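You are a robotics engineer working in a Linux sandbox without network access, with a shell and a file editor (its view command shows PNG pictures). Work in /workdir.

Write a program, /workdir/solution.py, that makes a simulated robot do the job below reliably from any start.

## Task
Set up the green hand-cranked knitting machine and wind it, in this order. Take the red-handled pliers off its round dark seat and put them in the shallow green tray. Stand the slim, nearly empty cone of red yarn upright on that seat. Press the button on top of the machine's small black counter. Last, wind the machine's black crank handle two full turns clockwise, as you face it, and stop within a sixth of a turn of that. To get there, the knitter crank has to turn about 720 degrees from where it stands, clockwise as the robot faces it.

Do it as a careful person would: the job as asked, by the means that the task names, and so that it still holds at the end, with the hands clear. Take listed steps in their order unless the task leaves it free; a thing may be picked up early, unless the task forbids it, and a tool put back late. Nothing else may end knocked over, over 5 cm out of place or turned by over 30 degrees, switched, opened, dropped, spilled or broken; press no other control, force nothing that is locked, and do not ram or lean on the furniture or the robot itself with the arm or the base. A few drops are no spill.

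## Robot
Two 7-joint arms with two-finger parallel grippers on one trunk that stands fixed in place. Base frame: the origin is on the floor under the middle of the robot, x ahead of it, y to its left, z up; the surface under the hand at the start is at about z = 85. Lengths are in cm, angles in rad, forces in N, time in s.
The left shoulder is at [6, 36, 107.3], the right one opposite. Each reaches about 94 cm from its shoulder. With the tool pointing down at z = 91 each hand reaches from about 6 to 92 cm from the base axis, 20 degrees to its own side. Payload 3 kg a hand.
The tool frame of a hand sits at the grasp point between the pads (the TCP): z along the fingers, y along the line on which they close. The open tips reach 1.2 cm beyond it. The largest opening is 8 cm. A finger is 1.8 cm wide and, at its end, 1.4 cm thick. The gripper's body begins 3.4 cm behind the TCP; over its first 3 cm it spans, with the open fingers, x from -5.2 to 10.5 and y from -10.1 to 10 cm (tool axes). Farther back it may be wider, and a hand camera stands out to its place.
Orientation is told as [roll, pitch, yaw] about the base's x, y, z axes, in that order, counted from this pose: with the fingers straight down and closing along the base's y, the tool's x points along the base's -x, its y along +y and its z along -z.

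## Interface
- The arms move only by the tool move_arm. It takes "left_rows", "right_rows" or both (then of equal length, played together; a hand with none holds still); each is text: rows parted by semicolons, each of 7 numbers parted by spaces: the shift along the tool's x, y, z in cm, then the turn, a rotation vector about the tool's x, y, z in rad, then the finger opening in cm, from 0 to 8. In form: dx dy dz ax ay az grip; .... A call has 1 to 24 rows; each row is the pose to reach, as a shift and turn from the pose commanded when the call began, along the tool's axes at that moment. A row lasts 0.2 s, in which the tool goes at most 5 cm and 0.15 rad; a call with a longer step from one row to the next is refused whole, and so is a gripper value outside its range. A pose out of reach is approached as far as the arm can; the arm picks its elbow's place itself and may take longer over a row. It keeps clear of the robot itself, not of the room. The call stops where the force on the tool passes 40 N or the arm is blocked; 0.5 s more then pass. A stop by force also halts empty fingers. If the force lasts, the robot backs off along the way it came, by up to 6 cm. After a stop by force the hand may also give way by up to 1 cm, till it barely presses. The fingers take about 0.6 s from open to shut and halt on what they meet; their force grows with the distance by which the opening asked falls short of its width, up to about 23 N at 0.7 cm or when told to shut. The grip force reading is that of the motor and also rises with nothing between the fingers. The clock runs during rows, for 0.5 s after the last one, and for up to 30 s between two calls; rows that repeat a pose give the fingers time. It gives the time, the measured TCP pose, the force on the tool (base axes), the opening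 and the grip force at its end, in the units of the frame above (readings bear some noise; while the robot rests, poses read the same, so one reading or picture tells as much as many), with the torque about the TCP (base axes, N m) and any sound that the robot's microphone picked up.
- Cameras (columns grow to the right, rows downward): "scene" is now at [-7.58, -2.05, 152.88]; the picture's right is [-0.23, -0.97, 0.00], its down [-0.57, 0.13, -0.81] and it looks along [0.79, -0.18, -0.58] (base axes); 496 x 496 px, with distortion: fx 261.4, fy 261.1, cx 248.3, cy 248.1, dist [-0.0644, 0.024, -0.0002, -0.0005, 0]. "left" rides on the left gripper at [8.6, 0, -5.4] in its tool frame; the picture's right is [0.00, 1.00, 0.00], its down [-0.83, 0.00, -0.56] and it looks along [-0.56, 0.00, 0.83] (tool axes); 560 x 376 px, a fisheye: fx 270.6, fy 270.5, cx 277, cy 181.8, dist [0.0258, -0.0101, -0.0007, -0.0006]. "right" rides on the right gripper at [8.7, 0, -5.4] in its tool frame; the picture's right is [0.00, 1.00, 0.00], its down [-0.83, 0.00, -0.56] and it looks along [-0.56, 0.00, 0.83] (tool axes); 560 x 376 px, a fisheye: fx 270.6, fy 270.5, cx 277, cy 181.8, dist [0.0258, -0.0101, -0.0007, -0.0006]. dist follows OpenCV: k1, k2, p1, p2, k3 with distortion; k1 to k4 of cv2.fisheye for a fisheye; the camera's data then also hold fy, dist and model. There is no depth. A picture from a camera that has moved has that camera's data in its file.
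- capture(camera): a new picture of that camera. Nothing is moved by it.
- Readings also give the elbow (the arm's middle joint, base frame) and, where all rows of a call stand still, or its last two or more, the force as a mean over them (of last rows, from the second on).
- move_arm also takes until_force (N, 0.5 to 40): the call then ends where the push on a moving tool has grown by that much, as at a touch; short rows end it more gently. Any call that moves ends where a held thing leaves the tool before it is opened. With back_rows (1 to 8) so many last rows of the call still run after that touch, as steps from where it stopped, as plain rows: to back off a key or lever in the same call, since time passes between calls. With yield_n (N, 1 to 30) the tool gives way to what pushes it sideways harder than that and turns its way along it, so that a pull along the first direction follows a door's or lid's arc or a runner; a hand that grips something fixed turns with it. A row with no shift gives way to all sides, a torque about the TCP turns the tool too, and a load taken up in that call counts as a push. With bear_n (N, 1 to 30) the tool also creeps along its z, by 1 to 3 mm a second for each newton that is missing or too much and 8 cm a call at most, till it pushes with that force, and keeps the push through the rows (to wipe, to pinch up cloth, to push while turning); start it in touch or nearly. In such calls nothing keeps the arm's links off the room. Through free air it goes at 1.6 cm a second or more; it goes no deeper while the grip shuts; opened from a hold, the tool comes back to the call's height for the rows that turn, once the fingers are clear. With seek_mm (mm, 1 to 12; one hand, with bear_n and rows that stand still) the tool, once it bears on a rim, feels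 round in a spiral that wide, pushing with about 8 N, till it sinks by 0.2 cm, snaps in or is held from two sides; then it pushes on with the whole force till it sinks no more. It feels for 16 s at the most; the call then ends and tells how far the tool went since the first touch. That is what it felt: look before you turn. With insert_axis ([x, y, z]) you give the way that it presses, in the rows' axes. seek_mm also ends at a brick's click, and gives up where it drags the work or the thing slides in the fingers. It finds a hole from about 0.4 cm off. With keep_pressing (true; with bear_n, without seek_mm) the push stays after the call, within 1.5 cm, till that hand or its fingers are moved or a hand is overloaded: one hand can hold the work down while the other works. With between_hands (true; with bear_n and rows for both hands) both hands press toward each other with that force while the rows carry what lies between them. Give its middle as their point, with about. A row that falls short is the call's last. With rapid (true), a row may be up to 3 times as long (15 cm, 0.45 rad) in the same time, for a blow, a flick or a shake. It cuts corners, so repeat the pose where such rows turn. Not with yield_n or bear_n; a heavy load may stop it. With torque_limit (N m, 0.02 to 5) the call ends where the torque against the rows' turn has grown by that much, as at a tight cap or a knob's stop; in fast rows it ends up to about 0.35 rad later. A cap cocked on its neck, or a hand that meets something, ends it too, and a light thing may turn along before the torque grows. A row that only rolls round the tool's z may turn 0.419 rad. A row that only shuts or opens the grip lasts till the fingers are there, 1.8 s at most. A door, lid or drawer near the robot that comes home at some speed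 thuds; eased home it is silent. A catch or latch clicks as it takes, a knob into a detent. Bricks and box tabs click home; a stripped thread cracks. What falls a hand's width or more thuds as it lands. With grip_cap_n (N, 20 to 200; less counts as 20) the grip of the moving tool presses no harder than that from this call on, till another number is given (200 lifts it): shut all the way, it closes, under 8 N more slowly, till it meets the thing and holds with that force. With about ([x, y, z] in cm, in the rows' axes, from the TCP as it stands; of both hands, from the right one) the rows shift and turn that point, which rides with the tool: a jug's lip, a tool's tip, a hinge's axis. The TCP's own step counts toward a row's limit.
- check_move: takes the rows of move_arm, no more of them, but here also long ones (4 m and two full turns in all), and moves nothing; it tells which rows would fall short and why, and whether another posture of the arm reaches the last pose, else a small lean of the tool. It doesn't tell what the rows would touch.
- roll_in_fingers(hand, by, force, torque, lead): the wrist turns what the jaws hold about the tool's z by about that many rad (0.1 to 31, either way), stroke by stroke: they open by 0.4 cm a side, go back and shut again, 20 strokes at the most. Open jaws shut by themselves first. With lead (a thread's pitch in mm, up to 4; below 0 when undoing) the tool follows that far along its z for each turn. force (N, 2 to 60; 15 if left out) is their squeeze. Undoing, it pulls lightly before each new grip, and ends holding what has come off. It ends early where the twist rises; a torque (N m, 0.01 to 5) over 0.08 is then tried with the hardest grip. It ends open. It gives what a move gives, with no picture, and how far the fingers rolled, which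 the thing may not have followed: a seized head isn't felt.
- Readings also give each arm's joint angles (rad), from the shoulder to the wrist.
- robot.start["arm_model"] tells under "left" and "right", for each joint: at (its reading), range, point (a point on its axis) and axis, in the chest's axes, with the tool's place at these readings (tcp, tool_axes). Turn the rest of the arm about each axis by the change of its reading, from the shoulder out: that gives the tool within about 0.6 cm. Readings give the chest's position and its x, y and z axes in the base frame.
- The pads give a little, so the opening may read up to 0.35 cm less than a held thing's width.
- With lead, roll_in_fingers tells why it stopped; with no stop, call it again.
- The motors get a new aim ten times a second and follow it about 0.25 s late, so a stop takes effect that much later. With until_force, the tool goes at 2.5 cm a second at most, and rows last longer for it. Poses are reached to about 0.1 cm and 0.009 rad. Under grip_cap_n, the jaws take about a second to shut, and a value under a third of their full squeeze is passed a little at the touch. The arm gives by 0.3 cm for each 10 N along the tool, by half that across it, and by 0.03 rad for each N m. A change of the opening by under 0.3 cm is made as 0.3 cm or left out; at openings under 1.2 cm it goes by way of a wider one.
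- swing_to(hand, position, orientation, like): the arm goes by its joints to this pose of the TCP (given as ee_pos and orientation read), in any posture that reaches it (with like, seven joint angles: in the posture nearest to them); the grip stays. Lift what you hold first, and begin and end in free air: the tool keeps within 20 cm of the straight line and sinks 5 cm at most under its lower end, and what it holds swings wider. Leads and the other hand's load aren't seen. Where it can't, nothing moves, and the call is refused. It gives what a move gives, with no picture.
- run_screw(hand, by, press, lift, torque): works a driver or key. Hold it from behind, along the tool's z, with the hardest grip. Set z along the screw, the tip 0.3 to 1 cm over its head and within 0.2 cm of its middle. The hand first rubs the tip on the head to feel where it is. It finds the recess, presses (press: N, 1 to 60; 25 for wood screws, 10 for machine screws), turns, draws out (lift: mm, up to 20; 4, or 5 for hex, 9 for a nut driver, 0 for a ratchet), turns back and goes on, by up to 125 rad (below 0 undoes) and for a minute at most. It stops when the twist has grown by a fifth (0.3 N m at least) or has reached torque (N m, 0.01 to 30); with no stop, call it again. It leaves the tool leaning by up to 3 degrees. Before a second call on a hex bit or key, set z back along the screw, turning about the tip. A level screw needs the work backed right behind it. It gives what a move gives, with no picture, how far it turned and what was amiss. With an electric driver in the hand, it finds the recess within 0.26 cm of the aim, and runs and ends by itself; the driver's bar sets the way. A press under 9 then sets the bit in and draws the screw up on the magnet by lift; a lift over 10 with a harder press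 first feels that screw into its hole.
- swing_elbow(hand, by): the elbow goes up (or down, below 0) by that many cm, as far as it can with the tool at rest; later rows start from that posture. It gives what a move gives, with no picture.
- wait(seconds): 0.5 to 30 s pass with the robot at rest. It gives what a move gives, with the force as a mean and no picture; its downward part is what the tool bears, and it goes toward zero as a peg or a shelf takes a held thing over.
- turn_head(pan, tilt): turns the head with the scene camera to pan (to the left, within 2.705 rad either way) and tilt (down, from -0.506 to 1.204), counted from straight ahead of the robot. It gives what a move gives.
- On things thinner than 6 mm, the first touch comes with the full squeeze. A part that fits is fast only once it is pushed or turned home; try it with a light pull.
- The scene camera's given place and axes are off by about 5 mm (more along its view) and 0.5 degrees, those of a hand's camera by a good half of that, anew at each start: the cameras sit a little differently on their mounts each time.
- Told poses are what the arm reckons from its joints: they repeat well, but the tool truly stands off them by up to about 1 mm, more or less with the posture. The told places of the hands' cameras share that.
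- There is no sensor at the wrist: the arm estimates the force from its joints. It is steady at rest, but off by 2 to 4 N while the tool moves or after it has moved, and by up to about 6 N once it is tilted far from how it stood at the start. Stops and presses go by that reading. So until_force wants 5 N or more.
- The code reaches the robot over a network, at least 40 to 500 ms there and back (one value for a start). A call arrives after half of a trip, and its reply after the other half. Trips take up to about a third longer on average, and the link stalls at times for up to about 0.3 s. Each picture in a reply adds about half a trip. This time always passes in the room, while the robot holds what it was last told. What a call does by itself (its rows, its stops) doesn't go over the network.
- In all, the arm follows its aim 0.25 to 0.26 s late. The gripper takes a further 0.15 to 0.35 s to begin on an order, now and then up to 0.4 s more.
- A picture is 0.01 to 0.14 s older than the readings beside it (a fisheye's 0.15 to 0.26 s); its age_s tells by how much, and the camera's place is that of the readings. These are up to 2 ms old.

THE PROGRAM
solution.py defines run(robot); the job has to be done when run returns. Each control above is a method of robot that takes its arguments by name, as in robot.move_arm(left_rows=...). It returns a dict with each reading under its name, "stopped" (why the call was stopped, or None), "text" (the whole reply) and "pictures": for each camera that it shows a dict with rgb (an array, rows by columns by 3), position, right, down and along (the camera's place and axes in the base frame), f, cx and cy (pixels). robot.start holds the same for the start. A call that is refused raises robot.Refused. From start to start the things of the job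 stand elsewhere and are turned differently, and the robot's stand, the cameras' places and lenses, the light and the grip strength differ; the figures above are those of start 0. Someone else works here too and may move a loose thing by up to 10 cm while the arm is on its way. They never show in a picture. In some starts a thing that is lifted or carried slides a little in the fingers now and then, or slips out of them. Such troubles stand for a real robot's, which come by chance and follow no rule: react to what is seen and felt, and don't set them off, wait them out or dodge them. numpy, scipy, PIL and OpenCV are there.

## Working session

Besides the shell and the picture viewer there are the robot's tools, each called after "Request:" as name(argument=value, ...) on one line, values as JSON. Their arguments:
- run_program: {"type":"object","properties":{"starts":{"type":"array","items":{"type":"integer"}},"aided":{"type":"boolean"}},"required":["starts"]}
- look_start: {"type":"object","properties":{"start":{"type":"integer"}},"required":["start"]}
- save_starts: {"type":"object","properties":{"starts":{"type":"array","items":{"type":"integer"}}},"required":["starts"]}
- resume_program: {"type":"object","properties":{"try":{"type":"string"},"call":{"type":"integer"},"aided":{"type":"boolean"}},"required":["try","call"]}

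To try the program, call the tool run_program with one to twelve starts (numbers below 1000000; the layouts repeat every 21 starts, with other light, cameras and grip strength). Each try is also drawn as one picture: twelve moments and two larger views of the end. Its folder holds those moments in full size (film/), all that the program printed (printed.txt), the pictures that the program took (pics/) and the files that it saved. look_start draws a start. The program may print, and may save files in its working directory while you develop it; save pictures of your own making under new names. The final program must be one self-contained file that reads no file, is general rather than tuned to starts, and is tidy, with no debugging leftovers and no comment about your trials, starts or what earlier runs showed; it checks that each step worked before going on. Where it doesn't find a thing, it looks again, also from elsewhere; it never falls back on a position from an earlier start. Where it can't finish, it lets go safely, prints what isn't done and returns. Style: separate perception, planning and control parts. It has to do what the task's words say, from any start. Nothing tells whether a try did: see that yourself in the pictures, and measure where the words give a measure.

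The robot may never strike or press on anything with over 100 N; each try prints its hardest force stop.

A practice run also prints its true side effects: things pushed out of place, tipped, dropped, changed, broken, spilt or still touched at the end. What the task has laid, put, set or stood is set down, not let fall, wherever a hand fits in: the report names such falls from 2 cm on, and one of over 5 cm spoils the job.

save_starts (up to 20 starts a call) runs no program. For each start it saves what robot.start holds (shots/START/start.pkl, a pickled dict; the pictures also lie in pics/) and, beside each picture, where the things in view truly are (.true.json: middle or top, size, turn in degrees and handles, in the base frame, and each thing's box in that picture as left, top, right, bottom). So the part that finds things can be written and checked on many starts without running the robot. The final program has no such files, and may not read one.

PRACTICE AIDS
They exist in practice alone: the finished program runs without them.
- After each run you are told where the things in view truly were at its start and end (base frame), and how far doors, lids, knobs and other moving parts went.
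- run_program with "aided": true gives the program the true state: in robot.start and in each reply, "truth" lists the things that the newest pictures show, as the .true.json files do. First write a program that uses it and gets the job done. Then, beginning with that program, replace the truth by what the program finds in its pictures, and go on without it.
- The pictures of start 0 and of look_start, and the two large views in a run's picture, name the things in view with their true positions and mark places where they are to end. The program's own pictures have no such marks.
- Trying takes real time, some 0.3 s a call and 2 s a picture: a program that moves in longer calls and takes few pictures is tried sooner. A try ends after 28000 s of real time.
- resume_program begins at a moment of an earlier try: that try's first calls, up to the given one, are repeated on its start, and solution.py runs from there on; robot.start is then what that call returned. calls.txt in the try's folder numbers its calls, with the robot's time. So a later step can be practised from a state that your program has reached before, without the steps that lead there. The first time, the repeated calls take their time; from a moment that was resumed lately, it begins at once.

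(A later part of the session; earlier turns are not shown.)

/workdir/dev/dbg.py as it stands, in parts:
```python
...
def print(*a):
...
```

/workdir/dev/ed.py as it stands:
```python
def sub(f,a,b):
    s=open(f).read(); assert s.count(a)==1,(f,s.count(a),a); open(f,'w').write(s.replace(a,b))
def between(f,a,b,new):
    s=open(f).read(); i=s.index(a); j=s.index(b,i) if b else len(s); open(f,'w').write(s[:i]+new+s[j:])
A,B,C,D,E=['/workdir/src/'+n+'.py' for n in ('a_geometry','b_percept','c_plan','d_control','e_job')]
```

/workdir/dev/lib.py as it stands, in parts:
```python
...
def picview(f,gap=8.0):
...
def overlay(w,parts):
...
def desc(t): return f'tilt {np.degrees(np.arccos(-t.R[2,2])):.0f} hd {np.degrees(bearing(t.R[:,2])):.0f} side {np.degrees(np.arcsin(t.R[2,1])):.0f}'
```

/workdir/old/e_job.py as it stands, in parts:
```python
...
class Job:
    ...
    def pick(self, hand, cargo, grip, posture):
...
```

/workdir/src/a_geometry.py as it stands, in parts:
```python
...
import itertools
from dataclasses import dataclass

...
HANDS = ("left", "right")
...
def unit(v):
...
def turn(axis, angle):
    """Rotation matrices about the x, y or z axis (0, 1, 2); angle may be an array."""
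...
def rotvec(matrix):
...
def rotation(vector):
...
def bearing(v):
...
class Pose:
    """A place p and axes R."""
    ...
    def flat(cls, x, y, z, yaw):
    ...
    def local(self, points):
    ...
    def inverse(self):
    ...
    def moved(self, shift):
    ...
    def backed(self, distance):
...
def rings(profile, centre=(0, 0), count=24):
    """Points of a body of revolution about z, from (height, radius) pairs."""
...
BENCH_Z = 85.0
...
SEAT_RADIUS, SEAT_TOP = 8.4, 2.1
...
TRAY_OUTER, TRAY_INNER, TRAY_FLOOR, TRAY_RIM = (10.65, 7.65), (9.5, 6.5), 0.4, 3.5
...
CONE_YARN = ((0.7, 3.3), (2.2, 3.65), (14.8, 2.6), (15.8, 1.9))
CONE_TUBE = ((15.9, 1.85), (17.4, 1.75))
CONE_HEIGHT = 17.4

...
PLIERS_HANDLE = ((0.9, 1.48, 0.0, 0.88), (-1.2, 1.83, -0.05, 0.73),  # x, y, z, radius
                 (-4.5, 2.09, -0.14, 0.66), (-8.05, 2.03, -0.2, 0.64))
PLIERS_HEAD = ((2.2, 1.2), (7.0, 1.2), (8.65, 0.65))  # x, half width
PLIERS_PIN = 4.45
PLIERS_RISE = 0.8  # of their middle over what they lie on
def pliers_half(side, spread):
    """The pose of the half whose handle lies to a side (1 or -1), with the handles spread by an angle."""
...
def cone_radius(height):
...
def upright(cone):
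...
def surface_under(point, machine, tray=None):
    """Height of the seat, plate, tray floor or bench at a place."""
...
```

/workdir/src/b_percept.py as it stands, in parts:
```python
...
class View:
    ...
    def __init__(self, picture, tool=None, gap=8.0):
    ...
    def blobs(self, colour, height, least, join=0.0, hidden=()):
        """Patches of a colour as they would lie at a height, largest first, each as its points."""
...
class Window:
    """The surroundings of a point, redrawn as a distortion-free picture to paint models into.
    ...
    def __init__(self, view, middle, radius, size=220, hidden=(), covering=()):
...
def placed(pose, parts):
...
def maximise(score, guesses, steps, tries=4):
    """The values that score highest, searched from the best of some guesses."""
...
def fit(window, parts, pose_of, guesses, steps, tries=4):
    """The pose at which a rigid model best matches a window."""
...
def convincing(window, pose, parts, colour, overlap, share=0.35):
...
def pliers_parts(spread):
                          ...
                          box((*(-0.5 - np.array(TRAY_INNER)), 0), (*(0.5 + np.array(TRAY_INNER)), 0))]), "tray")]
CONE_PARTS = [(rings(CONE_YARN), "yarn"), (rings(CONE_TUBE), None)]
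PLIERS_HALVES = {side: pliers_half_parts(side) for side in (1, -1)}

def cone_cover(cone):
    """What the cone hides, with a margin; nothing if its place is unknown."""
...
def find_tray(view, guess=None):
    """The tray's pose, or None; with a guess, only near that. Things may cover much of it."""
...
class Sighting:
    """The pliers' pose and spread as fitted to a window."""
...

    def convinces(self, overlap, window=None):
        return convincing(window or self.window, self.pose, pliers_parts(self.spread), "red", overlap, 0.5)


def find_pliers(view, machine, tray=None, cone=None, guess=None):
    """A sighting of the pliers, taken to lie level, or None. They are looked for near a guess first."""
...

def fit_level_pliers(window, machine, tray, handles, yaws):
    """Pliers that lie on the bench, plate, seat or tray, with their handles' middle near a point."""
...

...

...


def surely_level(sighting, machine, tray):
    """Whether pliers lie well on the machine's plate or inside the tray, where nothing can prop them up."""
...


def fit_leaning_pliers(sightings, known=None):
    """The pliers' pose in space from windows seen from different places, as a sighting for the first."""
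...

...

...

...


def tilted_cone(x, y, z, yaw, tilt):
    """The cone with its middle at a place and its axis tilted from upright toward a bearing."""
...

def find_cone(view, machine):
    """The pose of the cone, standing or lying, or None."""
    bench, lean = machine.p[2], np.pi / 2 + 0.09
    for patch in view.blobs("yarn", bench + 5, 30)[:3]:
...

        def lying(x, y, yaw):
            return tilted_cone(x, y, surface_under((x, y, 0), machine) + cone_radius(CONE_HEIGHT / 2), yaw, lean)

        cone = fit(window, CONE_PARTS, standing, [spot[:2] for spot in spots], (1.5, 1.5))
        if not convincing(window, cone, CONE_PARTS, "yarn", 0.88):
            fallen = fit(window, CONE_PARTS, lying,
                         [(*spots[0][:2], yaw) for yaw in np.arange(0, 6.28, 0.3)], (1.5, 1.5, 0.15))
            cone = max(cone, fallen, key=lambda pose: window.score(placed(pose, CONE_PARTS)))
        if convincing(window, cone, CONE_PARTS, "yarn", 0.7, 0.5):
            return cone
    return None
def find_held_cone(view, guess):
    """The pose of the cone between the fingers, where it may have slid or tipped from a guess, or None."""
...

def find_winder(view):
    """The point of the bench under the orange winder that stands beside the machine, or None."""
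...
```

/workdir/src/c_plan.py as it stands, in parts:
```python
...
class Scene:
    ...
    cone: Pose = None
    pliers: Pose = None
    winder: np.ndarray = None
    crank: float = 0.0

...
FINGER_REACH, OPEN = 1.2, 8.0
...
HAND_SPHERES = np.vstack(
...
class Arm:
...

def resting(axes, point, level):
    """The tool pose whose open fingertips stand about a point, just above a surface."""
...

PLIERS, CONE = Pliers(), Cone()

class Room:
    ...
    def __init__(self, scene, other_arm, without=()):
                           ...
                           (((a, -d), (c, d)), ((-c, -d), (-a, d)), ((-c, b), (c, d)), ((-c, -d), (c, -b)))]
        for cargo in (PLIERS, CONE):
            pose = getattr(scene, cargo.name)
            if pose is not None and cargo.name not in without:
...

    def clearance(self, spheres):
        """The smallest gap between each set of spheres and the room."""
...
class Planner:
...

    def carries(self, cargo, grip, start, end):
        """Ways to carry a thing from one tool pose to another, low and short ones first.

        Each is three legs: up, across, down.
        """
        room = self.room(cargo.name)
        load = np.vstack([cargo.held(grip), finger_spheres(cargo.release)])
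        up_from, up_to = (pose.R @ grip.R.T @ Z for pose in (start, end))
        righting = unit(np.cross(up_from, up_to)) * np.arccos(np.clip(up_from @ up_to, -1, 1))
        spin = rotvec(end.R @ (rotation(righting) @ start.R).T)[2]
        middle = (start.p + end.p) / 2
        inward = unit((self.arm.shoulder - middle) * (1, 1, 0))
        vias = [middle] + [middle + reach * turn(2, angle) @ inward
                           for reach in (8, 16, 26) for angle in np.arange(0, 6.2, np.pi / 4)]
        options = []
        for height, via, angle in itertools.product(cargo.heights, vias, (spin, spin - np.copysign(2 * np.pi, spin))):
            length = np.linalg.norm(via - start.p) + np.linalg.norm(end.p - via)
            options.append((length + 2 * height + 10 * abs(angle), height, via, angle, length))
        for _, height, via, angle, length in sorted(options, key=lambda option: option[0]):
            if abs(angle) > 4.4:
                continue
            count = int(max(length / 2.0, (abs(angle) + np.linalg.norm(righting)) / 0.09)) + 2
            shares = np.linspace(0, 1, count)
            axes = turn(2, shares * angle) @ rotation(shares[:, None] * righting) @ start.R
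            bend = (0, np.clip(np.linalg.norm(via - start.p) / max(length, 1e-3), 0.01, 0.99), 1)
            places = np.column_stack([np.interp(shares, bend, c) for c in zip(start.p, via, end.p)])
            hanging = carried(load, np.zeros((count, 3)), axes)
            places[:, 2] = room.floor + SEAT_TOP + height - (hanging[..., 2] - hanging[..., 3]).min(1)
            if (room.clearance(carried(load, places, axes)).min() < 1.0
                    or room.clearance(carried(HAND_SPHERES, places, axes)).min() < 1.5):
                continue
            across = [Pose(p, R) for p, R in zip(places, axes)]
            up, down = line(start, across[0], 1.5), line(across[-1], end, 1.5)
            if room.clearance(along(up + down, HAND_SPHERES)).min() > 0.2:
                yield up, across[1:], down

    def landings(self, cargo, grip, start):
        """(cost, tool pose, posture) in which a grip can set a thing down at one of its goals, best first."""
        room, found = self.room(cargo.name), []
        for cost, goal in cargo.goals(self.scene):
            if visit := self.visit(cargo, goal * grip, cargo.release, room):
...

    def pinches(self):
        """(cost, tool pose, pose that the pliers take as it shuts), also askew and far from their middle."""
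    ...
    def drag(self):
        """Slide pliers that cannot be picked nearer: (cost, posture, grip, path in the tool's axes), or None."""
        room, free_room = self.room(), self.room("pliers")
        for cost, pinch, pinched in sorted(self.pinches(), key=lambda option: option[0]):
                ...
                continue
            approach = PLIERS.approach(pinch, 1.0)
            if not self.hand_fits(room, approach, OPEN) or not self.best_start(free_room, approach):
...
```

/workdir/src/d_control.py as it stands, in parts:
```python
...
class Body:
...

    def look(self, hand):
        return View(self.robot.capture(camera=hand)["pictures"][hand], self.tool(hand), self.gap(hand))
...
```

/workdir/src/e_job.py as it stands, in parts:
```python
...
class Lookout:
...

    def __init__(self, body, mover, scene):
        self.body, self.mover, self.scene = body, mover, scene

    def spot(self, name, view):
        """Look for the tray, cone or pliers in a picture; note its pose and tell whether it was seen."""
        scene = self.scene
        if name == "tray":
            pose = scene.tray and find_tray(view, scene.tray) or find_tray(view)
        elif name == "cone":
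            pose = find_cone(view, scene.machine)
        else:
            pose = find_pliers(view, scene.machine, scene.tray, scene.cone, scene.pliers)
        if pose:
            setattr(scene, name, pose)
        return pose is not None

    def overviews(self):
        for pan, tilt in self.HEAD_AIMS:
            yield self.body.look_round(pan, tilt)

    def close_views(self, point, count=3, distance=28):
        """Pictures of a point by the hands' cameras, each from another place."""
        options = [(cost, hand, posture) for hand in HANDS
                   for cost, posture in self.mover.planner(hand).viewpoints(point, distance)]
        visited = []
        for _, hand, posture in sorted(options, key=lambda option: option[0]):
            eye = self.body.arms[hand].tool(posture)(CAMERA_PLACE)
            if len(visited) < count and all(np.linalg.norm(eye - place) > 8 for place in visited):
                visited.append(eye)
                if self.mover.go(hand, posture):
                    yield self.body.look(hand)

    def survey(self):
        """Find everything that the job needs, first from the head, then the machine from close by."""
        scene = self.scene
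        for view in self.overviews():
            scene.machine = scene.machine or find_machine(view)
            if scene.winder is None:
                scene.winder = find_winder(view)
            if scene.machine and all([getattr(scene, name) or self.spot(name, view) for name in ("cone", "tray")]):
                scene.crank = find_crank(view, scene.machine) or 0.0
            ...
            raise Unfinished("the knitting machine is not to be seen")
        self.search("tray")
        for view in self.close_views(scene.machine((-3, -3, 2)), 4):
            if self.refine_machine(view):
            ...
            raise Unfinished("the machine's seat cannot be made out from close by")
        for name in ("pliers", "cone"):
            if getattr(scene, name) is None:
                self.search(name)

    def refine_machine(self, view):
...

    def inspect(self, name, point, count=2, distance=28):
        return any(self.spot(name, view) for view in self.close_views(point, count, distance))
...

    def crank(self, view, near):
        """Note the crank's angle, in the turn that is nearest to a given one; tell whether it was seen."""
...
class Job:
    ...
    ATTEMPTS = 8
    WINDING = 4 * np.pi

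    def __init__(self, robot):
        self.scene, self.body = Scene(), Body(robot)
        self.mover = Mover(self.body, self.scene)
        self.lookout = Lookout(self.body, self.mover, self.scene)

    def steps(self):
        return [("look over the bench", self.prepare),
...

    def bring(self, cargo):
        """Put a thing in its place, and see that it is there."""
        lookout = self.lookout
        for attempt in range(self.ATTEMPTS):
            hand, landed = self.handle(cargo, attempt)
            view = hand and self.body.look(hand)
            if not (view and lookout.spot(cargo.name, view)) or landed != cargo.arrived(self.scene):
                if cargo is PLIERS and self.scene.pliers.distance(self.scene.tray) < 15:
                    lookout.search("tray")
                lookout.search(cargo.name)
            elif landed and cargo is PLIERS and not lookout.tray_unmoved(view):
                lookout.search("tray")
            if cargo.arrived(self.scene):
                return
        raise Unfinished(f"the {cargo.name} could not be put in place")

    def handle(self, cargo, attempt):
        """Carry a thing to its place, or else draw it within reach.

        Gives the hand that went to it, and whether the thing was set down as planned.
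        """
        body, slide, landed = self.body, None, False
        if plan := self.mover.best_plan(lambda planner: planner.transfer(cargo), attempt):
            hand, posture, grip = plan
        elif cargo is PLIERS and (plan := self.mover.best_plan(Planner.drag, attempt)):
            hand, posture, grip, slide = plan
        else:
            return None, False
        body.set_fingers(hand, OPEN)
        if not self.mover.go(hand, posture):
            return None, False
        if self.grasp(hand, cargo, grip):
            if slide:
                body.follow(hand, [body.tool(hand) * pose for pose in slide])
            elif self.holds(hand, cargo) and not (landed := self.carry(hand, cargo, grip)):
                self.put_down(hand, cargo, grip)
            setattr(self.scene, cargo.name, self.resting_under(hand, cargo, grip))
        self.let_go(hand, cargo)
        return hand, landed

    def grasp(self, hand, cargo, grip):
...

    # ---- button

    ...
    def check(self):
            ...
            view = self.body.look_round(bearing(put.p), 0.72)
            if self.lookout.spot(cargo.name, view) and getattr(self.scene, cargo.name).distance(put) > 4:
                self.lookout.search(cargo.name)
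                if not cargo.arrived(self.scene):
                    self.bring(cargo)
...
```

```bash
cd /workdir && python - <<'E'
exec(open('dev/ed.py').read())
sub(A,"from dataclasses import dataclass","from dataclasses import dataclass, replace")
# ---------------- perception
between(B,"def fit_level_pliers(","def surely_level",'''def track_pliers(view, pose, spread, cone=None):
    """A sighting of pliers that lie nearly as they were seen before, or None."""
    found = shift_pliers(Window(view, pose(-X), 12, size=320, hidden=cone_cover(cone)), pose, [(0, 0, 0, spread)])
    return found if found.pose.distance(pose) < 1.5 and found.convinces(0.6) else None


def shift_pliers(window, pose, guesses):
    """Fit the pliers at a given height and lean. A guess is a shift in x and y, a turn and the spread."""
    def pose_of(x, y, yaw):
        return Pose(pose(-3.5 * X) + (x, y, 0), turn(2, yaw) @ pose.R) * Pose(3.5 * X)

    def score(values):
        return window.score(placed(pose_of(*values[:3]), pliers_parts(abs(values[3]))))

    *values, spread = maximise(score, guesses, (0.8, 0.8, 0.1, 0.08), 6)
    return Sighting(window, pose_of(*values), abs(spread))


def fit_level_pliers(window, machine, tray, handles, yaws):
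    """Pliers that lie on the bench, plate, seat or tray, with their handles' middle near a point."""
    def laid(pose, support):
        return pose.moved((surface_under(support, machine, tray) + PLIERS_RISE - pose.p[2]) * Z)

    rough = shift_pliers(window, laid(Pose(handles + 3.5 * X), handles),
                         [(0, 0, yaw, spread) for yaw in yaws for spread in (0, 0.2, 0.4)])
    return shift_pliers(window, laid(rough.pose, rough.pose(X)), [(0, 0, 0, rough.spread)])


''')
between(B,"def fit_leaning_pliers(","def tilted_cone",'''def fit_leaning_pliers(sightings):
    """From level sightings made from different places, the pliers as they truly lie, level or propped up."""
    level, windows = sightings[0], [sighting.window for sighting in sightings]
    handles = level.pose * Pose(-3.5 * X)

    def pose_of(values):
        return handles * Pose(values[:3], rotation(values[3:6])) * Pose(3.5 * X)

    def score(values):
        parts = placed(pose_of(values), pliers_parts(abs(values[6])))
        return sum(window.score(parts) for window in windows)

    rising = unit(handles.local(level.window.camera.p))
    guesses = [(*rise * rising, roll, pitch, 0, level.spread) for rise in (0, 1.2, 2.4, 3.6)
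               for roll in (0, -0.4, 0.4, -0.9, 0.9) for pitch in (0, -0.25, 0.25)]
    values = maximise(score, guesses, (0.6, 0.6, 0.6, 0.15, 0.08, 0.06, 0.06), 8)
    if values[2] < 0.9 and abs(values[3]) < 0.22 and abs(values[4]) < 0.09:
        return level
    return Sighting(level.window, pose_of(values), abs(values[6]))


''')
between(B,"        def lying(x, y, yaw):","        if convincing(window, cone, CONE_PARTS, \"yarn\", 0.7",'''        cone = fit(window, CONE_PARTS, standing, [spot[:2] for spot in spots], (1.5, 1.5))
        if not convincing(window, cone, CONE_PARTS, "yarn", 0.88):
            guesses = [(*spots[0][:2], surface_under(spots[0], machine) + 3.1, yaw, np.pi / 2 + 0.09)
                       for yaw in np.arange(0, 6.28, 0.3)]
            fallen = fit(window, CONE_PARTS, tilted_cone, guesses, (1.5, 1.5, 0.7, 0.15, 0.05))
            cone = max(cone, fallen, key=lambda pose: window.score(placed(pose, CONE_PARTS)))
''')
sub(B,"bench, lean = machine.p[2], np.pi / 2 + 0.09","bench = machine.p[2]")

# ---------------- planning
sub(C,"    pliers: Pose = None\n","    pliers: Pose = None\n    spread: float = 0.0  # of the pliers' handles\n")
between(C,"def resting(axes","PLIERS, CONE = ",'''def resting(axes, point, level, gap=OPEN):
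    """The tool pose whose open fingertips stand about a point, just above a surface."""
    tips = carried(finger_spheres(gap), np.zeros(3), axes)
    x, y, _ = point - 0.7 * axes[:, 2]
    return Pose((x, y, level + 0.2 - (tips[:, 2] - tips[:, 3]).min()), axes)


@dataclass(frozen=True)
class Grip:
    """A way to take a thing. The poses are the tool's, in the thing's own axes."""
    reach: Pose        # where the open fingers go
    hold: Pose         # once they are shut, which may settle the thing between them
    opening: float     # to come with
    release: float     # opening that lets go
    width: float       # of what lies between the shut pads
    shape: np.ndarray  # spheres that cover the held thing, in its own axes

    @property
    def load(self):
        """The held thing's spheres in the tool's axes."""
        return np.column_stack([self.hold.local(self.shape[:, :3]), self.shape[:, 3]])


class Cargo:
    """A thing to be carried."""
    name: str
    heights: tuple  # over the seat, at which it may be carried

    def stations(self, tool):
        """The poses at which the hand stops to look on its way to a grip, far ones first."""
        raise NotImplementedError

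    def approach(self, tool, step=2.0):
        stops = [*self.stations(tool), tool]
        return stops[:1] + [pose for a, b in zip(stops, stops[1:]) for pose in line(a, b, step)]


class Pliers(Cargo):
    name, heights = "pliers", (5.0, 9.0, 20.0)
    # Where they can be gripped, best first: cost, x, and the halves that lie between the pads.
    SITES = ((0.0, 0.2, (1, -1)), (2.0, -2.0, (1, -1)), (3.0, 5.0, (1, -1)), (4.0, -4.5, (1, -1)),
             (4.0, 6.5, (1, -1)), (5.0, -3.5, (1,)), (5.0, -3.5, (-1,)), (7.0, -6.5, (1,)), (7.0, -6.5, (-1,)))

    def stations(self, tool):
        return [tool.backed(way).moved(way * Z) for way in (6.0, 2.0)]

    @staticmethod
    def section(x, side, spread):
        """The sphere that covers one half at some place along it."""
        if x > PLIERS_HEAD[0][0]:
            radius = np.interp(x, *zip(*PLIERS_HEAD)) / 2
            y = -radius
        else:
            xs, ys, _, radii = np.array(PLIERS_HANDLE[::-1]).T
            y, radius = np.interp(x, xs, ys), np.interp(x, xs, radii)
        return np.array([*pliers_half(side, spread)((x, side * y, 0)), radius])

    def shape(self, spread):
        places = [*np.linspace(-8.05, 0.9, 10), *np.linspace(2.3, 8.2, 8)]
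        return np.array([self.section(x, side, spread) for x in places for side in (1, -1)])

    def grips(self, scene):
        """(cost, grip) from above, across both halves, which shuts the pliers, or across one handle."""
        pliers = scene.pliers
        unrolled = turn(2, pliers.yaw) @ turn(1, -np.arcsin(pliers.R[2, 0]))
        for site_cost, x, sides in self.SITES:
            shuts = len(sides) == 2 and abs(x - PLIERS_PIN) > 1.5
            lying, held = (np.array([self.section(x, side, spread) for side in sides])
                           for spread in (scene.spread, 0.0 if shuts else scene.spread))
            span, width = (np.ptp(spheres[:, 1]) + 2 * spheres[0, 3] for spheres in (lying, held))
            site, contacts = held[:, :3].mean(0), pliers(lying[:, :3])
            frame = Pose((*contacts.mean(0)[:2], contacts[:, 2].min()), unrolled) * Pose(-site)
            airy = contacts[:, 2].min() - surface_under(contacts.mean(0), scene.machine, scene.tray)
            depth, shape = np.clip(airy - 0.1, 0.5, 1.4), self.shape(0.0 if shuts else scene.spread)
            if pliers.R[2, 2] > 0.999:
                depth = PLIERS_RISE
            openings = [opening for opening in (span + 3.2, span + 1.3)[len(sides) == 1:] if opening < OPEN + 2]
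            for opening, pitch, roll, over in itertools.product(
                    np.minimum(openings, OPEN), np.radians(np.arange(-36, 37, 6)),
                    np.radians([0, -4, 4, -8, 8]), (True, False)):
                hold = resting(turn(0, roll) @ aimed(0, pitch, over), site, -depth, opening)
                yield (site_cost + 2.5 * abs(pitch) + 8 * abs(roll) + 0.8 * (opening < span + 2),
                       Grip(pliers.inverse() * frame * hold, hold, opening, min(opening, width + 1.5), width, shape))

    def goals(self, scene, grip):
        """(cost, pose) on the tray's floor; the more room round them, the cheaper."""
        tips = along([grip.hold], finger_spheres(grip.release))[0]
        height = TRAY_FLOOR + max(PLIERS_RISE, 0.2 - (tips[:, 2] - tips[:, 3]).min())
        for yaw, half_turn in itertools.product(np.radians([0, -18, 18, -27, 27]), (0, np.pi)):
            spheres = carried(grip.shape, np.zeros(3), turn(2, yaw + half_turn))
            low, high = (spheres[:, :2] - spheres[:, 3:]).min(0), (spheres[:, :2] + spheres[:, 3:]).max(0)
            spare = (TRAY_INNER - (high - low) / 2).min()
            if spare > 0.4:
                yield 4 * (1.3 - spare), scene.tray * Pose.flat(*(-(low + high) / 2), height, yaw + half_turn)

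    def arrived(self, scene):
        in_tray = scene.tray.local(scene.pliers(self.shape(scene.spread)[:, :3]))
        return (np.abs(in_tray[:, :2]) < np.array(TRAY_INNER) + 0.1).all() and scene.pliers.R[2, 2] > 0.99


class Cone(Cargo):
    name, heights = "cone", (2.0, 4.0, 8.0, 14.0)
    SHAPE = np.vstack([(0, 0, z, cone_radius(z)) for z in (4, 6.5, 9, 11.5, 13.5)]
                      + [np.column_stack([rings([(z, r)], count=10), np.full(10, s)])
                         for z, r, s in ((0.8, 2.9, 0.8), (14.8, 1.8, 0.8), (16.9, 1.35, 0.5))])

    def stations(self, tool):
        sideways = np.hypot(*tool.R[:2, 2]) ** 2
        return [tool.backed(back).moved(up * sideways * Z) for back, up in ((10.0, 10.0), (6.5, 1.5))]

    def grips(self, scene):
        """(cost, grip) on the upper yarn, as deep as the hand allows; a fallen cone is taken from above."""
        headings = np.arange(0, 6.2, np.pi / 8) if upright(scene.cone) else (0, -0.1, 0.1, -0.2, 0.2)
        for (tilt, depth), heading in itertools.product(
                ((1.45, 5.0), (1.3, 4.0), (1.1, 2.9), (0.85, 2.1), (1.66, 5.0)), headings):
            tool = Pose((CONE_HEIGHT - depth) * Z, aimed(heading, tilt, True))
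            yield (0.6 * (5 - depth) + 2 * max(tilt - 1.5, 0),
                   Grip(tool, tool, OPEN, OPEN, 2 * cone_radius(CONE_HEIGHT - max(depth, 2.6)), self.SHAPE))

    def goals(self, scene, grip):
        for yaw in np.arange(0, 6.2, np.pi / 12):
            yield 0.0, scene.machine * Pose.flat(0, 0, SEAT_TOP, yaw)

    def arrived(self, scene):
        return upright(scene.cone) and np.hypot(*scene.machine.local(scene.cone.p)[:2]) < 2.2


''')
between(C,"        for cargo in (PLIERS, CONE):\n            pose = getattr","    def clearance",'''        for name, pose, shape in (("pliers", scene.pliers, PLIERS.shape(scene.spread)), ("cone", scene.cone, CONE.SHAPE)):
            if pose is not None and name not in without:
                self.bodies.append(carried(shape, pose.p, pose.R))

''')
between(C,"    def carries(self","    def pinches",'''    def carries(self, cargo, grip, start, end):
        """Ways to carry a thing from one tool pose to another, low and short ones first.

        Each is three legs: up, across, down. Ways that pass the standing cone closely come last.
        """
        room, cone = self.room(cargo.name), self.scene.cone
        load = np.vstack([grip.load, finger_spheres(grip.release)])
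        up_from, up_to = (pose.R @ grip.hold.R.T @ Z for pose in (start, end))
        righting = unit(np.cross(up_from, up_to)) * np.arccos(np.clip(up_from @ up_to, -1, 1))
        spin = rotvec(end.R @ (rotation(righting) @ start.R).T)[2]
        middle = (start.p + end.p) / 2
        inward = unit((self.arm.shoulder - middle) * (1, 1, 0))
        vias = [middle] + [middle + reach * turn(2, angle) @ inward
                           for reach in (8, 16, 26) for angle in np.arange(0, 6.2, np.pi / 4)]
        options = []
        for via, angle in itertools.product(vias, (spin, spin - np.copysign(2 * np.pi, spin))):
            if abs(angle) > 4.4:
                continue
            length = np.linalg.norm(via - start.p) + np.linalg.norm(end.p - via)
            shares = np.linspace(0, 1, int(max(length / 2.0, (abs(angle) + np.linalg.norm(righting)) / 0.09)) + 2)
            axes = turn(2, shares * angle) @ rotation(shares[:, None] * righting) @ start.R
            bend = (0, np.clip(np.linalg.norm(via - start.p) / max(length, 1e-3), 0.01, 0.99), 1)
            places = np.column_stack([np.interp(shares, bend, c) for c in zip(start.p, via, end.p)])
            hanging = carried(load, np.zeros_like(places), axes)
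            places[:, 2] = room.floor + SEAT_TOP - (hanging[..., 2] - hanging[..., 3]).min(1)
            swept = carried(np.vstack([load, HAND_SPHERES]), places, axes)
            berth = np.inf if cargo is CONE else np.hypot(*(swept[..., :2] - cone(8 * Z)[:2]).T).min()
            options += [(length + 2 * height + 10 * abs(angle) + 4 * np.clip(10 - berth, 0, 5),
                         places + height * Z, axes) for height in cargo.heights]
        for _, places, axes in sorted(options, key=lambda option: option[0]):
            if (room.clearance(carried(load, places, axes)).min() < 1.0
                    or room.clearance(carried(HAND_SPHERES, places, axes)).min() < 1.5):
                continue
            across = [Pose(p, R) for p, R in zip(places, axes)]
            up, down = line(start, across[0], 1.5), line(across[-1], end, 1.5)
            if room.clearance(along(up + down, HAND_SPHERES)).min() > 0.2:
                yield up, across[1:], down

    def landings(self, cargo, grip, start):
        """(cost, tool pose, posture) in which a grip can set a thing down at one of its goals, best first."""
        room, found = self.room(cargo.name), []
        for cost, goal in cargo.goals(self.scene, grip):
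            tool = goal * grip.hold
            if visit := self.visit(cargo, tool, grip.release, room):
                found.append((cost + visit[0] + 0.3 * start.angle(tool), tool, visit[1]))
        return sorted(found, key=lambda landing: landing[0])

    def picks(self, cargo, count=25):
        """The best (cost, posture, grip) for taking a thing; room beside the fingers counts."""
        pose, room, found = getattr(self.scene, cargo.name), self.room(), []
        costs, grips = zip(*cargo.grips(self.scene))
        fingers = np.vstack([along([pose * grip.reach], finger_spheres(grip.opening)) for grip in grips])
        costs = np.array(costs) + 8 * np.maximum(0.75 - room.clearance(fingers + (0, 0, 0.6, 0)), 0)
        costs[room.clearance(fingers) < 0.05] = np.inf
        for i in np.argsort(costs):
            if np.isinf(costs[i]) or (len(found) >= count and costs[i] > min(pick[0] for pick in found)):
                break
            if visit := self.visit(cargo, pose * grips[i].reach, grips[i].opening, room):
                found.append((costs[i] + visit[0], visit[1], grips[i]))
        return sorted(found, key=lambda pick: pick[0])[:count]

    def transfer(self, cargo):
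        """The best pick from which a thing can be brought to a goal: (cost, posture, grip), or None."""
        pose, free_room = getattr(self.scene, cargo.name), self.room(cargo.name)
        by_swing, tries = None, 0
        for cost, posture, grip in self.picks(cargo):
            tool = pose * grip.reach
            for end_cost, end, _ in self.landings(cargo, grip, tool)[:4]:
                by_swing = by_swing or (cost + end_cost + 5, posture, grip)
                for up, across, down in itertools.islice(self.carries(cargo, grip, tool, end), 0, 12, 4):
                    if start := self.best_start(free_room, cargo.approach(tool) + up + across + down):
                        return cost + end_cost, start[1], grip
                    tries += 1
            if tries > 40:
                break
        return by_swing

    def delivery(self, cargo, grip, start):
        """The way from the present pose to a goal with the thing in hand, as its three legs, or None."""
        for _, end, _ in self.landings(cargo, grip, start)[:8]:
            for up, across, down in itertools.islice(self.carries(cargo, grip, start, end), 16):
                if self.can_follow(up + across + down, cargo.name):
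                    return up, across, down
        return None

''')
between(C,"        room, free_room = self.room(), self.room(\"pliers\")","            approach = PLIERS.approach(pinch, 1.0)",'''        room, free_room, shape = self.room(), self.room("pliers"), PLIERS.shape(0.0)
        for cost, pinch, pinched in sorted(self.pinches(), key=lambda option: option[0]):
            grip = Grip(self.scene.pliers.inverse() * pinch, pinched.inverse() * pinch, OPEN, 6.2, 0.0, shape)
            load = grip.load
            if (not len(self.arm.postures(pinch)) or gap_between(load, HAND_SPHERES) < 0.15
                    or gap_between(replace(grip, hold=grip.reach).load, finger_spheres(OPEN)) < 0.35):
                continue
''')

# ---------------- control
sub(D,"    def look(self, hand):",'''    def held_width(self, hand):
        """The width of what the shut fingers hold, once they press on it; about zero if they are empty."""
        for _ in range(3):
            if self.state[hand + "_finger_force"] < 8:
                self.state = self.robot.wait(seconds=0.6)
        return self.gap(hand)

    def look(self, hand):''')

# ---------------- job
between(E,"    def __init__(self, body, mover, scene):","    def overviews",'''    def __init__(self, body, mover, scene):
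        self.body, self.mover, self.scene = body, mover, scene
        self.forget_pliers()

    def forget_pliers(self):
        """The pliers may have moved: earlier pictures of them no longer count."""
        self.sightings, self.pliers_known = [], False

    def spot(self, name, view):
        """Look for the tray, cone or pliers in a picture; note its pose and tell whether that is now known."""
        scene = self.scene
        if name == "pliers":
            return self.spot_pliers(view)
        if name == "tray":
            pose = scene.tray and find_tray(view, scene.tray) or find_tray(view)
        else:
            pose = find_cone(view, scene.machine)
        if pose:
            setattr(scene, name, pose)
        return pose is not None

    def spot_pliers(self, view):
        """Where the pliers may be propped up on something, it takes pictures from two places to know them."""
        scene = self.scene
        found = self.pliers_known and track_pliers(view, scene.pliers, scene.spread, scene.cone)
        if not found:
            found = find_pliers(view, scene.machine, scene.tray, scene.cone, scene.pliers)
            if found is None:
                return False
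            others = [other for other in self.sightings if other.agrees(found)]
            self.sightings = others + [found] * (view.tool is not None)
            self.pliers_known = view.tool is not None and surely_level(found, scene.machine, scene.tray)
            others = sorted((other for other in others if other.parallax(found) > 0.2), key=found.parallax)
            if others and view.tool is not None and not self.pliers_known:
                found = fit_leaning_pliers([found, *others[-2:]])
                self.pliers_known = found.convinces(0.6)
        scene.pliers, scene.spread = found.pose, found.spread
        return self.pliers_known or view.tool is None

''')
sub(B,'''    def convinces(self, overlap, window=None):
        return convincing(window or self.window, self.pose, pliers_parts(self.spread), "red", overlap, 0.5)
''','''    def convinces(self, overlap):
        return convincing(self.window, self.pose, pliers_parts(self.spread), "red", overlap, 0.5)

    def agrees(self, other):
        return self.pose.distance(other.pose) < 4 and self.pose.angle(other.pose) < 0.5

    def parallax(self, other):
        return np.linalg.norm(unit(self.window.camera.p - self.pose.p) - unit(other.window.camera.p - self.pose.p))
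''')
sub(E,'''        self.search("tray")
        for view in self.close_views(scene.machine''','''        self.search("cone")
        self.search("tray")
        for view in self.close_views(scene.machine''')
sub(E,'''        for name in ("pliers", "cone"):
            if getattr(scene, name) is None:
                self.search(name)
''','''        if not self.pliers_known:
            self.search("pliers")
''')
between(E,"    def inspect(self","    def crank(self",'''    def inspect(self, name):
        """Look from close by at the place where a thing was last."""
        pose = getattr(self.scene, name)
        point, distance = (pose(8 * Z), 30) if name == "cone" else (pose.p + 2 * Z, 28)
        return any(self.spot(name, view) for view in self.close_views(point, 3, distance))

    def search(self, name):
        """Find a thing: where it was last, then from the head, then all over the bench."""
        if getattr(self.scene, name) and self.inspect(name):
            return
        for hand in HANDS:
            self.mover.park(hand)
        sweep = (view for spot in self.SEARCH_SPOTS for view in self.close_views(self.scene.machine(spot), 1, 36))
        for view in itertools.chain(self.overviews(), sweep):
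            before = getattr(self.scene, name)
            self.spot(name, view)
            if getattr(self.scene, name) is not before and self.inspect(name):
                return
        raise Unfinished(f"the {name} cannot be found")

''')
sub(E,"return self.pliers_known or view.tool is None","return self.pliers_known")
between(E,"    def bring(self, cargo):","    # ---- button",'''    def bring(self, cargo):
        """Set a thing down in its place, and see that it is there. One that falls into place is set down anew."""
        self.fallen = False
        for attempt in range(self.ATTEMPTS):
            plan = self.plan_for(cargo, attempt)
            landed = plan is not None and self.handle(cargo, *plan)
            self.review(cargo, plan and plan[0], landed)
            if cargo.arrived(self.scene) and not (self.fallen and plan and attempt < self.ATTEMPTS - 1):
                return
        raise Unfinished(f"the {cargo.name} could not be put in place")

    def plan_for(self, cargo, attempt):
        """How to carry a thing to its place, or else how to draw it within reach."""
        plan = self.mover.best_plan(lambda planner: planner.transfer(cargo), attempt)
        if plan is None and cargo is PLIERS and not cargo.arrived(self.scene):
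            return self.mover.best_plan(Planner.drag, attempt)
        return plan

    def review(self, cargo, hand, landed):
        """See where a thing is after a go at it; where that is not as expected, look more closely."""
        lookout, scene = self.lookout, self.scene
        view = hand and self.body.look(hand)
        seen = view and lookout.spot(cargo.name, view) and landed == cargo.arrived(scene)
        if cargo is PLIERS and scene.pliers.distance(scene.tray) < 24:
            if not (seen and landed and lookout.tray_unmoved(view)):
                lookout.search("tray")
        if not seen:
            lookout.search(cargo.name)

    def handle(self, cargo, hand, posture, grip, slide=None):
        """Take a thing and carry it, or slide it along a path; tells whether it was set down in its place."""
        body, landed = self.body, False
        body.set_fingers(hand, OPEN)
        if not self.mover.go(hand, posture):
            return False
        if self.grasp(hand, cargo, grip):
            if slide:
                body.follow(hand, [body.tool(hand) * pose for pose in slide])
            elif self.holds(hand, grip):
                landed, grip = self.carry(hand, cargo, grip)
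                if not landed and body.held_width(hand) > self.EMPTY:
                    body.lower(hand, self.resting_under(hand, grip) * grip.hold)
                self.fallen = body.held_width(hand) < self.EMPTY
            setattr(self.scene, cargo.name, self.resting_under(hand, grip))
        self.let_go(hand, cargo, grip)
        return landed and not self.fallen

    def grasp(self, hand, cargo, grip):
        """Come at a thing in stages, looking at each, and shut the fingers; False if it is not as planned."""
        body = self.body
        tool = getattr(self.scene, cargo.name) * grip.reach
        for stage in range(2):
            body.reach(hand, cargo.stations(tool)[stage])
            if not self.lookout.spot(cargo.name, body.look(hand)):
                return False
            expected, tool = tool, getattr(self.scene, cargo.name) * grip.reach
            if tool.distance(expected) > 2.0 or tool.angle(expected) > 0.2:
                return False
        self.lookout.forget_pliers()
        body.set_fingers(hand, grip.opening)
        body.reach(hand, tool, 0.5, until_force=7)
        if body.tool(hand).distance(tool) > 0.6:
            return False
        body.set_fingers(hand, 0.0)
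        return body.held_width(hand) > self.EMPTY

    def holds(self, hand, grip):
        width = self.body.held_width(hand)
        return width > self.EMPTY and abs(width - grip.width) < 1.2

    def carry(self, hand, cargo, grip):
        """Take what the hand holds to its place and set it down; gives whether it got there, and the grip."""
        body = self.body
        for attempt in range(6):
            planner = self.mover.planner(hand, attempt)
            legs = planner.delivery(cargo, grip, body.tool(hand))
            if legs is None:
                if not self.hoist(hand, cargo, grip, planner):
                    break
            elif cargo is PLIERS:
                if not (body.follow(hand, legs[0]) and body.follow(hand, legs[1]) and self.holds(hand, grip)):
                    break
                if self.land_pliers(hand, legs[2][-1]):
                    return True, grip
                if not self.holds(hand, grip):
                    break
                self.sight_tray(hand)
            else:
                steady = self.convey_cone(hand, *legs[:2])
                grip, shift = self.seen_grip(hand, grip)
                if not self.holds(hand, grip):
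                    break
                if steady and shift < 0.9:
                    body.lower(hand, legs[2][-1])
                    return True, grip
        return False, grip

    def land_pliers(self, hand, tool):
        """Lower the pliers into the tray, if that is where it was; tells whether they got down to its floor."""
        if not self.lookout.tray_unmoved(self.body.look(hand)):
            return False
        self.body.lower(hand, tool)
        return self.body.tool(hand).p[2] < tool.p[2] + 1.3

    def sight_tray(self, hand):
        """Find the tray anew from higher up, with the pliers in hand."""
        for height in (17, 25):
            self.mover.rise(hand, BENCH_Z + height - self.body.tool(hand).p[2])
            if self.lookout.spot("tray", self.body.look(hand)):
                return
        any(self.lookout.spot("tray", view) for view in self.lookout.overviews())

    def convey_cone(self, hand, up, across):
        """Carry the cone in short stretches, for as long as its taper does not tell of a slip."""
        body = self.body
        width = body.held_width(hand)
        stretches = [up] + [across[i:i + 4] for i in range(0, len(across), 4)]
        return all(body.follow(hand, stretch) and abs(body.held_width(hand) - width) < 0.15 for stretch in stretches)

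    def seen_grip(self, hand, grip):
        """The grip on the cone as the hand's camera shows it, and how far that moves the cone's foot."""
        if self.body.held_width(hand) < self.EMPTY:
            return grip, 0.0
        view = self.body.look(hand)
        assumed = view.tool * grip.hold.inverse()
        cone = find_held_cone(view, assumed)
        if cone is None:
            return grip, 0.0
        return replace(grip, hold=cone.inverse() * view.tool), cone.distance(assumed)

    def hoist(self, hand, cargo, grip, planner):
        """Swing a thing to over its place, where the arm cannot go there on a level path."""
        landings = planner.landings(cargo, grip, self.body.tool(hand))
        if not landings:
            return False
        self.mover.rise(hand, 10)
        return self.mover.travel(hand, landings[0][2], grip.load, (cargo.name,)) and self.holds(hand, grip)

    def resting_under(self, hand, grip):
        """The pose that the thing in hand has once it is lowered straight onto what is under it."""
        pose = self.body.tool(hand) * grip.hold.inverse()
        spheres = carried(grip.shape, pose.p, pose.R)
        level = surface_under(pose.p, self.scene.machine, self.scene.tray)
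        return pose.moved((level - (spheres[:, 2] - spheres[:, 3]).min()) * Z)

    def let_go(self, hand, cargo, grip):
        """Open and withdraw; fingers that have lost the thing withdraw first, so as not to stir it."""
        body = self.body
        if body.opening[hand] == 0 and body.gap(hand) > self.EMPTY:
            body.set_fingers(hand, grip.release)
        way_out = cargo.approach(body.tool(hand))[-2::-1]
        if self.mover.planner(hand).room(cargo.name).clearance(along(way_out, HAND_SPHERES)).min() > 0:
            body.follow(hand, way_out)
        else:
            self.mover.rise(hand, 10)
        body.set_fingers(hand, OPEN)

''')
sub(E,"    WINDING = 4 * np.pi\n","    WINDING = 4 * np.pi\n    EMPTY = 0.6  # shut fingers that read less than this hold nothing\n")
sub(E,"        self.lookout = Lookout(self.body, self.mover, self.scene)\n","        self.lookout = Lookout(self.body, self.mover, self.scene)\n        self.fallen = False  # whether the thing being moved was last let fall, not set down\n")
between(E,"            if self.lookout.spot(cargo.name, view) and getattr","                self.lookout.search(cargo.name)\n                if not","            self.lookout.spot(cargo.name, view)\n            if getattr(self.scene, cargo.name).distance(put) > 4:\n")
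E
cat dev/pl1.py; cat > /tmp/m2.py <<'E'
exec(open('dev/lib.py').read())
m=Pose.flat(86.26,-.23,85,-.01); ims=[]
for f in ['076','079','081','084']:
    v=picview(f'runs/009_start18/pics/{f}_left.png'); t=time.time(); c=find_cone(v,m); print(c(8.7*Z),np.degrees(bearing(c.R[:,2])),np.degrees(np.arccos(c.R[2,2])),time.time()-t)
    ims.append(overlay(Window(v,c(8*Z),14),placed(c,CONE_PARTS)))
cv2.imwrite('/tmp/a.png',np.hstack(ims))
E
python /tmp/m2.py
```

```text
exec(open('dev/lib.py').read())
for s in map(int,sys.argv[1:]) if len(sys.argv)>1 else range(21):
    sc,P=setup(s)
    for h,p in P.items():
        t0=time.time(); o=f'{s} {h[0]}: '
        r=p.transfer(PLIERS)
        if r: o+=f'PL {r[0]:.1f} {desc(sc.pliers*r[2])}'
        else:
            r=p.drag(); o+='PL none' if r is None else f'DRAG {r[0]:.1f} x{r[2].p[0]:.1f} {desc(sc.pliers*r[2])}'
        o+=f' ({time.time()-t0:.1f}s)'; t0=time.time(); pl=sc.pliers; sc.pliers=next(PLIERS.goals(sc))[1]
        r=p.transfer(CONE); o+=' | CONE '+(f'{r[0]:.1f} {desc(sc.cone*r[2])}' if r else 'none')+f' ({time.time()-t0:.1f}s)'; t0=time.time()
        c=sc.cone; sc.cone=next(CONE.goals(sc))[1]
        r=p.winding(0,4*np.pi); o+=' | CR '+(f'{r[0]:.1f} {r[2].droop} {r[2].swivel}' if r else 'none')+f' ({time.time()-t0:.1f}s)'
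        sc.pliers,sc.cone=pl,c; print(o,flush=True)
[83.56  1.04 89.59] 9.668662792832642 87.00987650666103 0.09510397911071777
[81.81  0.39 89.85] 8.59436692696235 91.57563393660976 0.07967519760131836
[82.8   0.41 88.54] 8.594366926962348 93.00802842443682 0.0834650993347168
[82.02  0.4  89.85] 8.59436692696235 84.95080943040962 0.08613467216491699
```

View /tmp/a.png

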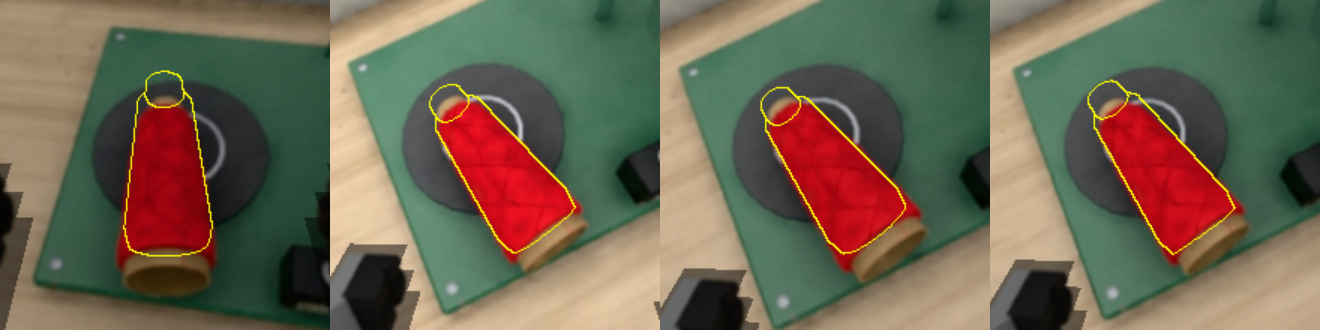

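```bash
cd /workdir && python - <<'E'
exec(open('dev/ed.py').read())
sub(A,"CONE_HEIGHT = 17.4","CONE_FOOT = ((0.0, 3.05), (0.8, 3.0))\nCONE_HEIGHT = 17.4")
sub(B,"CONE_PARTS = [(rings(CONE_YARN), \"yarn\"), (rings(CONE_TUBE), None)]\n","CONE_PARTS = [(rings(CONE_YARN), \"yarn\"), (rings(CONE_TUBE), None), (rings(CONE_FOOT), None)]\n")
between(B,"def find_cone(","def find_winder",'''def cone_parts(window, cone):
    """The yarn, and over it the bare end of the tube that faces the camera."""
    yarn, top, foot = CONE_PARTS
    eye = cone.local(window.camera.p)[2]
    return [yarn, top] if eye > CONE_TUBE[0][0] else [yarn, foot] if eye < CONE_YARN[0][0] else [yarn]


def cone_score(window, cone):
    return window.score(placed(cone, cone_parts(window, cone)))


def fit_cone(window, pose_of, guesses, steps):
    return pose_of(*maximise(lambda values: cone_score(window, pose_of(*values)), guesses, steps))


def convincing_cone(window, cone, overlap, share):
    return convincing(window, cone, cone_parts(window, cone), "yarn", overlap, share)


def find_cone(view, machine):
    """The pose of the cone, standing or lying, or None."""
    def standing(x, y):
        return Pose((x, y, surface_under((x, y, 0), machine)))

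    for patch in view.blobs("yarn", machine.p[2] + 5, 30)[:3]:
        ray = np.median(patch, axis=0) - view.camera.p
        spots = [view.camera.p + ray * (z - view.camera.p[2]) / ray[2] for z in machine.p[2] + np.array([3, 6, 9, 12])]
        window = Window(view, spots[2], 17)
        cone = fit_cone(window, standing, [spot[:2] for spot in spots], (1.5, 1.5))
        if not convincing_cone(window, cone, 0.88, 0.35):
            guesses = [(*spots[0][:2], surface_under(spots[0], machine) + 3.1, yaw, np.pi / 2 + 0.09)
                       for yaw in np.arange(0, 6.28, 0.3)]
            fallen = fit_cone(window, tilted_cone, guesses, (1.5, 1.5, 0.7, 0.15, 0.05))
            cone = max(cone, fallen, key=lambda pose: cone_score(window, pose))
        if convincing_cone(window, cone, 0.7, 0.5):
            return cone
    return None


def find_held_cone(view, guess):
    """The pose of the cone between the fingers, where it may have slid or tipped from a guess, or None."""
    window, in_hand = Window(view, guess(11 * Z), 8, size=260), view.tool.inverse() * guess

    def pose_of(x, z, tip):
        return view.tool * Pose((x, 0, z), turn(1, tip)) * in_hand

    guesses = [(*(-slide * (turn(1, tip) @ in_hand.R[:, 2])[::2]), tip)
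               for slide in (0, 1, 2, 3, 4) for tip in np.arange(-0.6, 0.61, 0.15)]
    cone = fit_cone(window, pose_of, guesses, (0.4, 0.4, 0.06))
    return cone if convincing_cone(window, cone, 0.85, 0.3) else None


''')
E
sed -i 's/ims.append(overlay(Window(v,c(8\*Z),14),placed(c,CONE_PARTS)))/w=Window(v,c(8*Z),14); ims.append(overlay(w,placed(c,cone_parts(w,c))))/' /tmp/m2.py; python /tmp/m2.py
python - <<'E'
s=open('/workdir/dev/pl1.py').read()
s=s.replace("if r: o+=f'PL {r[0]:.1f} {desc(sc.pliers*r[2])}'","if r: o+=f'PL {r[0]:.1f} x{r[2].hold.p[0]:.1f} op{r[2].opening:.1f} {desc(sc.pliers*r[2].reach)}'")
s=s.replace("x{r[2].p[0]:.1f} {desc(sc.pliers*r[2])}","x{r[2].reach.p[0]:.1f} {desc(sc.pliers*r[2].reach)}").replace("desc(sc.cone*r[2])","desc(sc.cone*r[2].reach)")
s=s.replace("sc.pliers=next(PLIERS.goals(sc))[1]","sc.pliers=sc.tray*Pose((0,0,1.2))").replace("next(CONE.goals(sc))","next(CONE.goals(sc,None))")
s=s.replace("        r=p.winding(0,4*np.pi); o+=' | CR '+(f'{r[0]:.1f} {r[2].droop} {r[2].swivel}' if r else 'none')+f' ({time.time()-t0:.1f}s)'\n","")
open('/workdir/dev/pl1.py','w').write(s)
E
python dev/pl1.py
```

```text
[80.56  0.47 91.25] 8.594366926962346 96.94711326596124 0.08085966110229492
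[80.74  0.39 90.07] 8.59436692696235 95.3356694671558 0.08322882652282715
[81.25  0.27 89.43] 8.594366926962348 90.50133807073946 0.09311985969543457
[81.27  0.4  89.32] 9.020629926445864 91.03848600367462 0.07918190956115723Traceback (most recent call last):
  File "/workdir/dev/pl1.py", line 6, in <module>
    r=p.transfer(PLIERS)
  File "/workdir/src/c_plan.py", line 504, in transfer
    pose, free_room = getattr(self.scene, cargo.name), self.room(cargo.name)
                                                       ~~~~~~~~~^^^^^^^^^^^^
  File "/workdir/src/c_plan.py", line 338, in room
    return Room(self.scene, self.other_arm, without)
  File "/workdir/src/c_plan.py", line 302, in __init__
    for name, pose, shape in (("pliers", scene.pliers, PLIERS.shape(scene.spread)), ("cone", scene.cone, CONE.SHAPE)):
                                                       ~~~~~~~~~~~~^^^^^^^^^^^^^^
  File "/workdir/src/c_plan.py", line 204, in shape
    return np.array([self.section(x, side, spread) for x in places for side in (1, -1)])
                     ~~~~~~~~~~~~^^^^^^^^^^^^^^^^^
  File "/workdir/src/c_plan.py", line 200, in section
    return np.array([*pliers_half(side, spread)((x, side * y, 0)), radius])
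           ~~~~~~~~^^^^^^^^^^^^^^^^^^^^^^^^^^^^^^^^^^^^^^^^^^^^^^^^^^^^^^^^
ValueError: setting an array element with a sequence. The requested array has an inhomogeneous shape after 1 dimensions. The detected shape was (4,) + inhomogeneous part.
```

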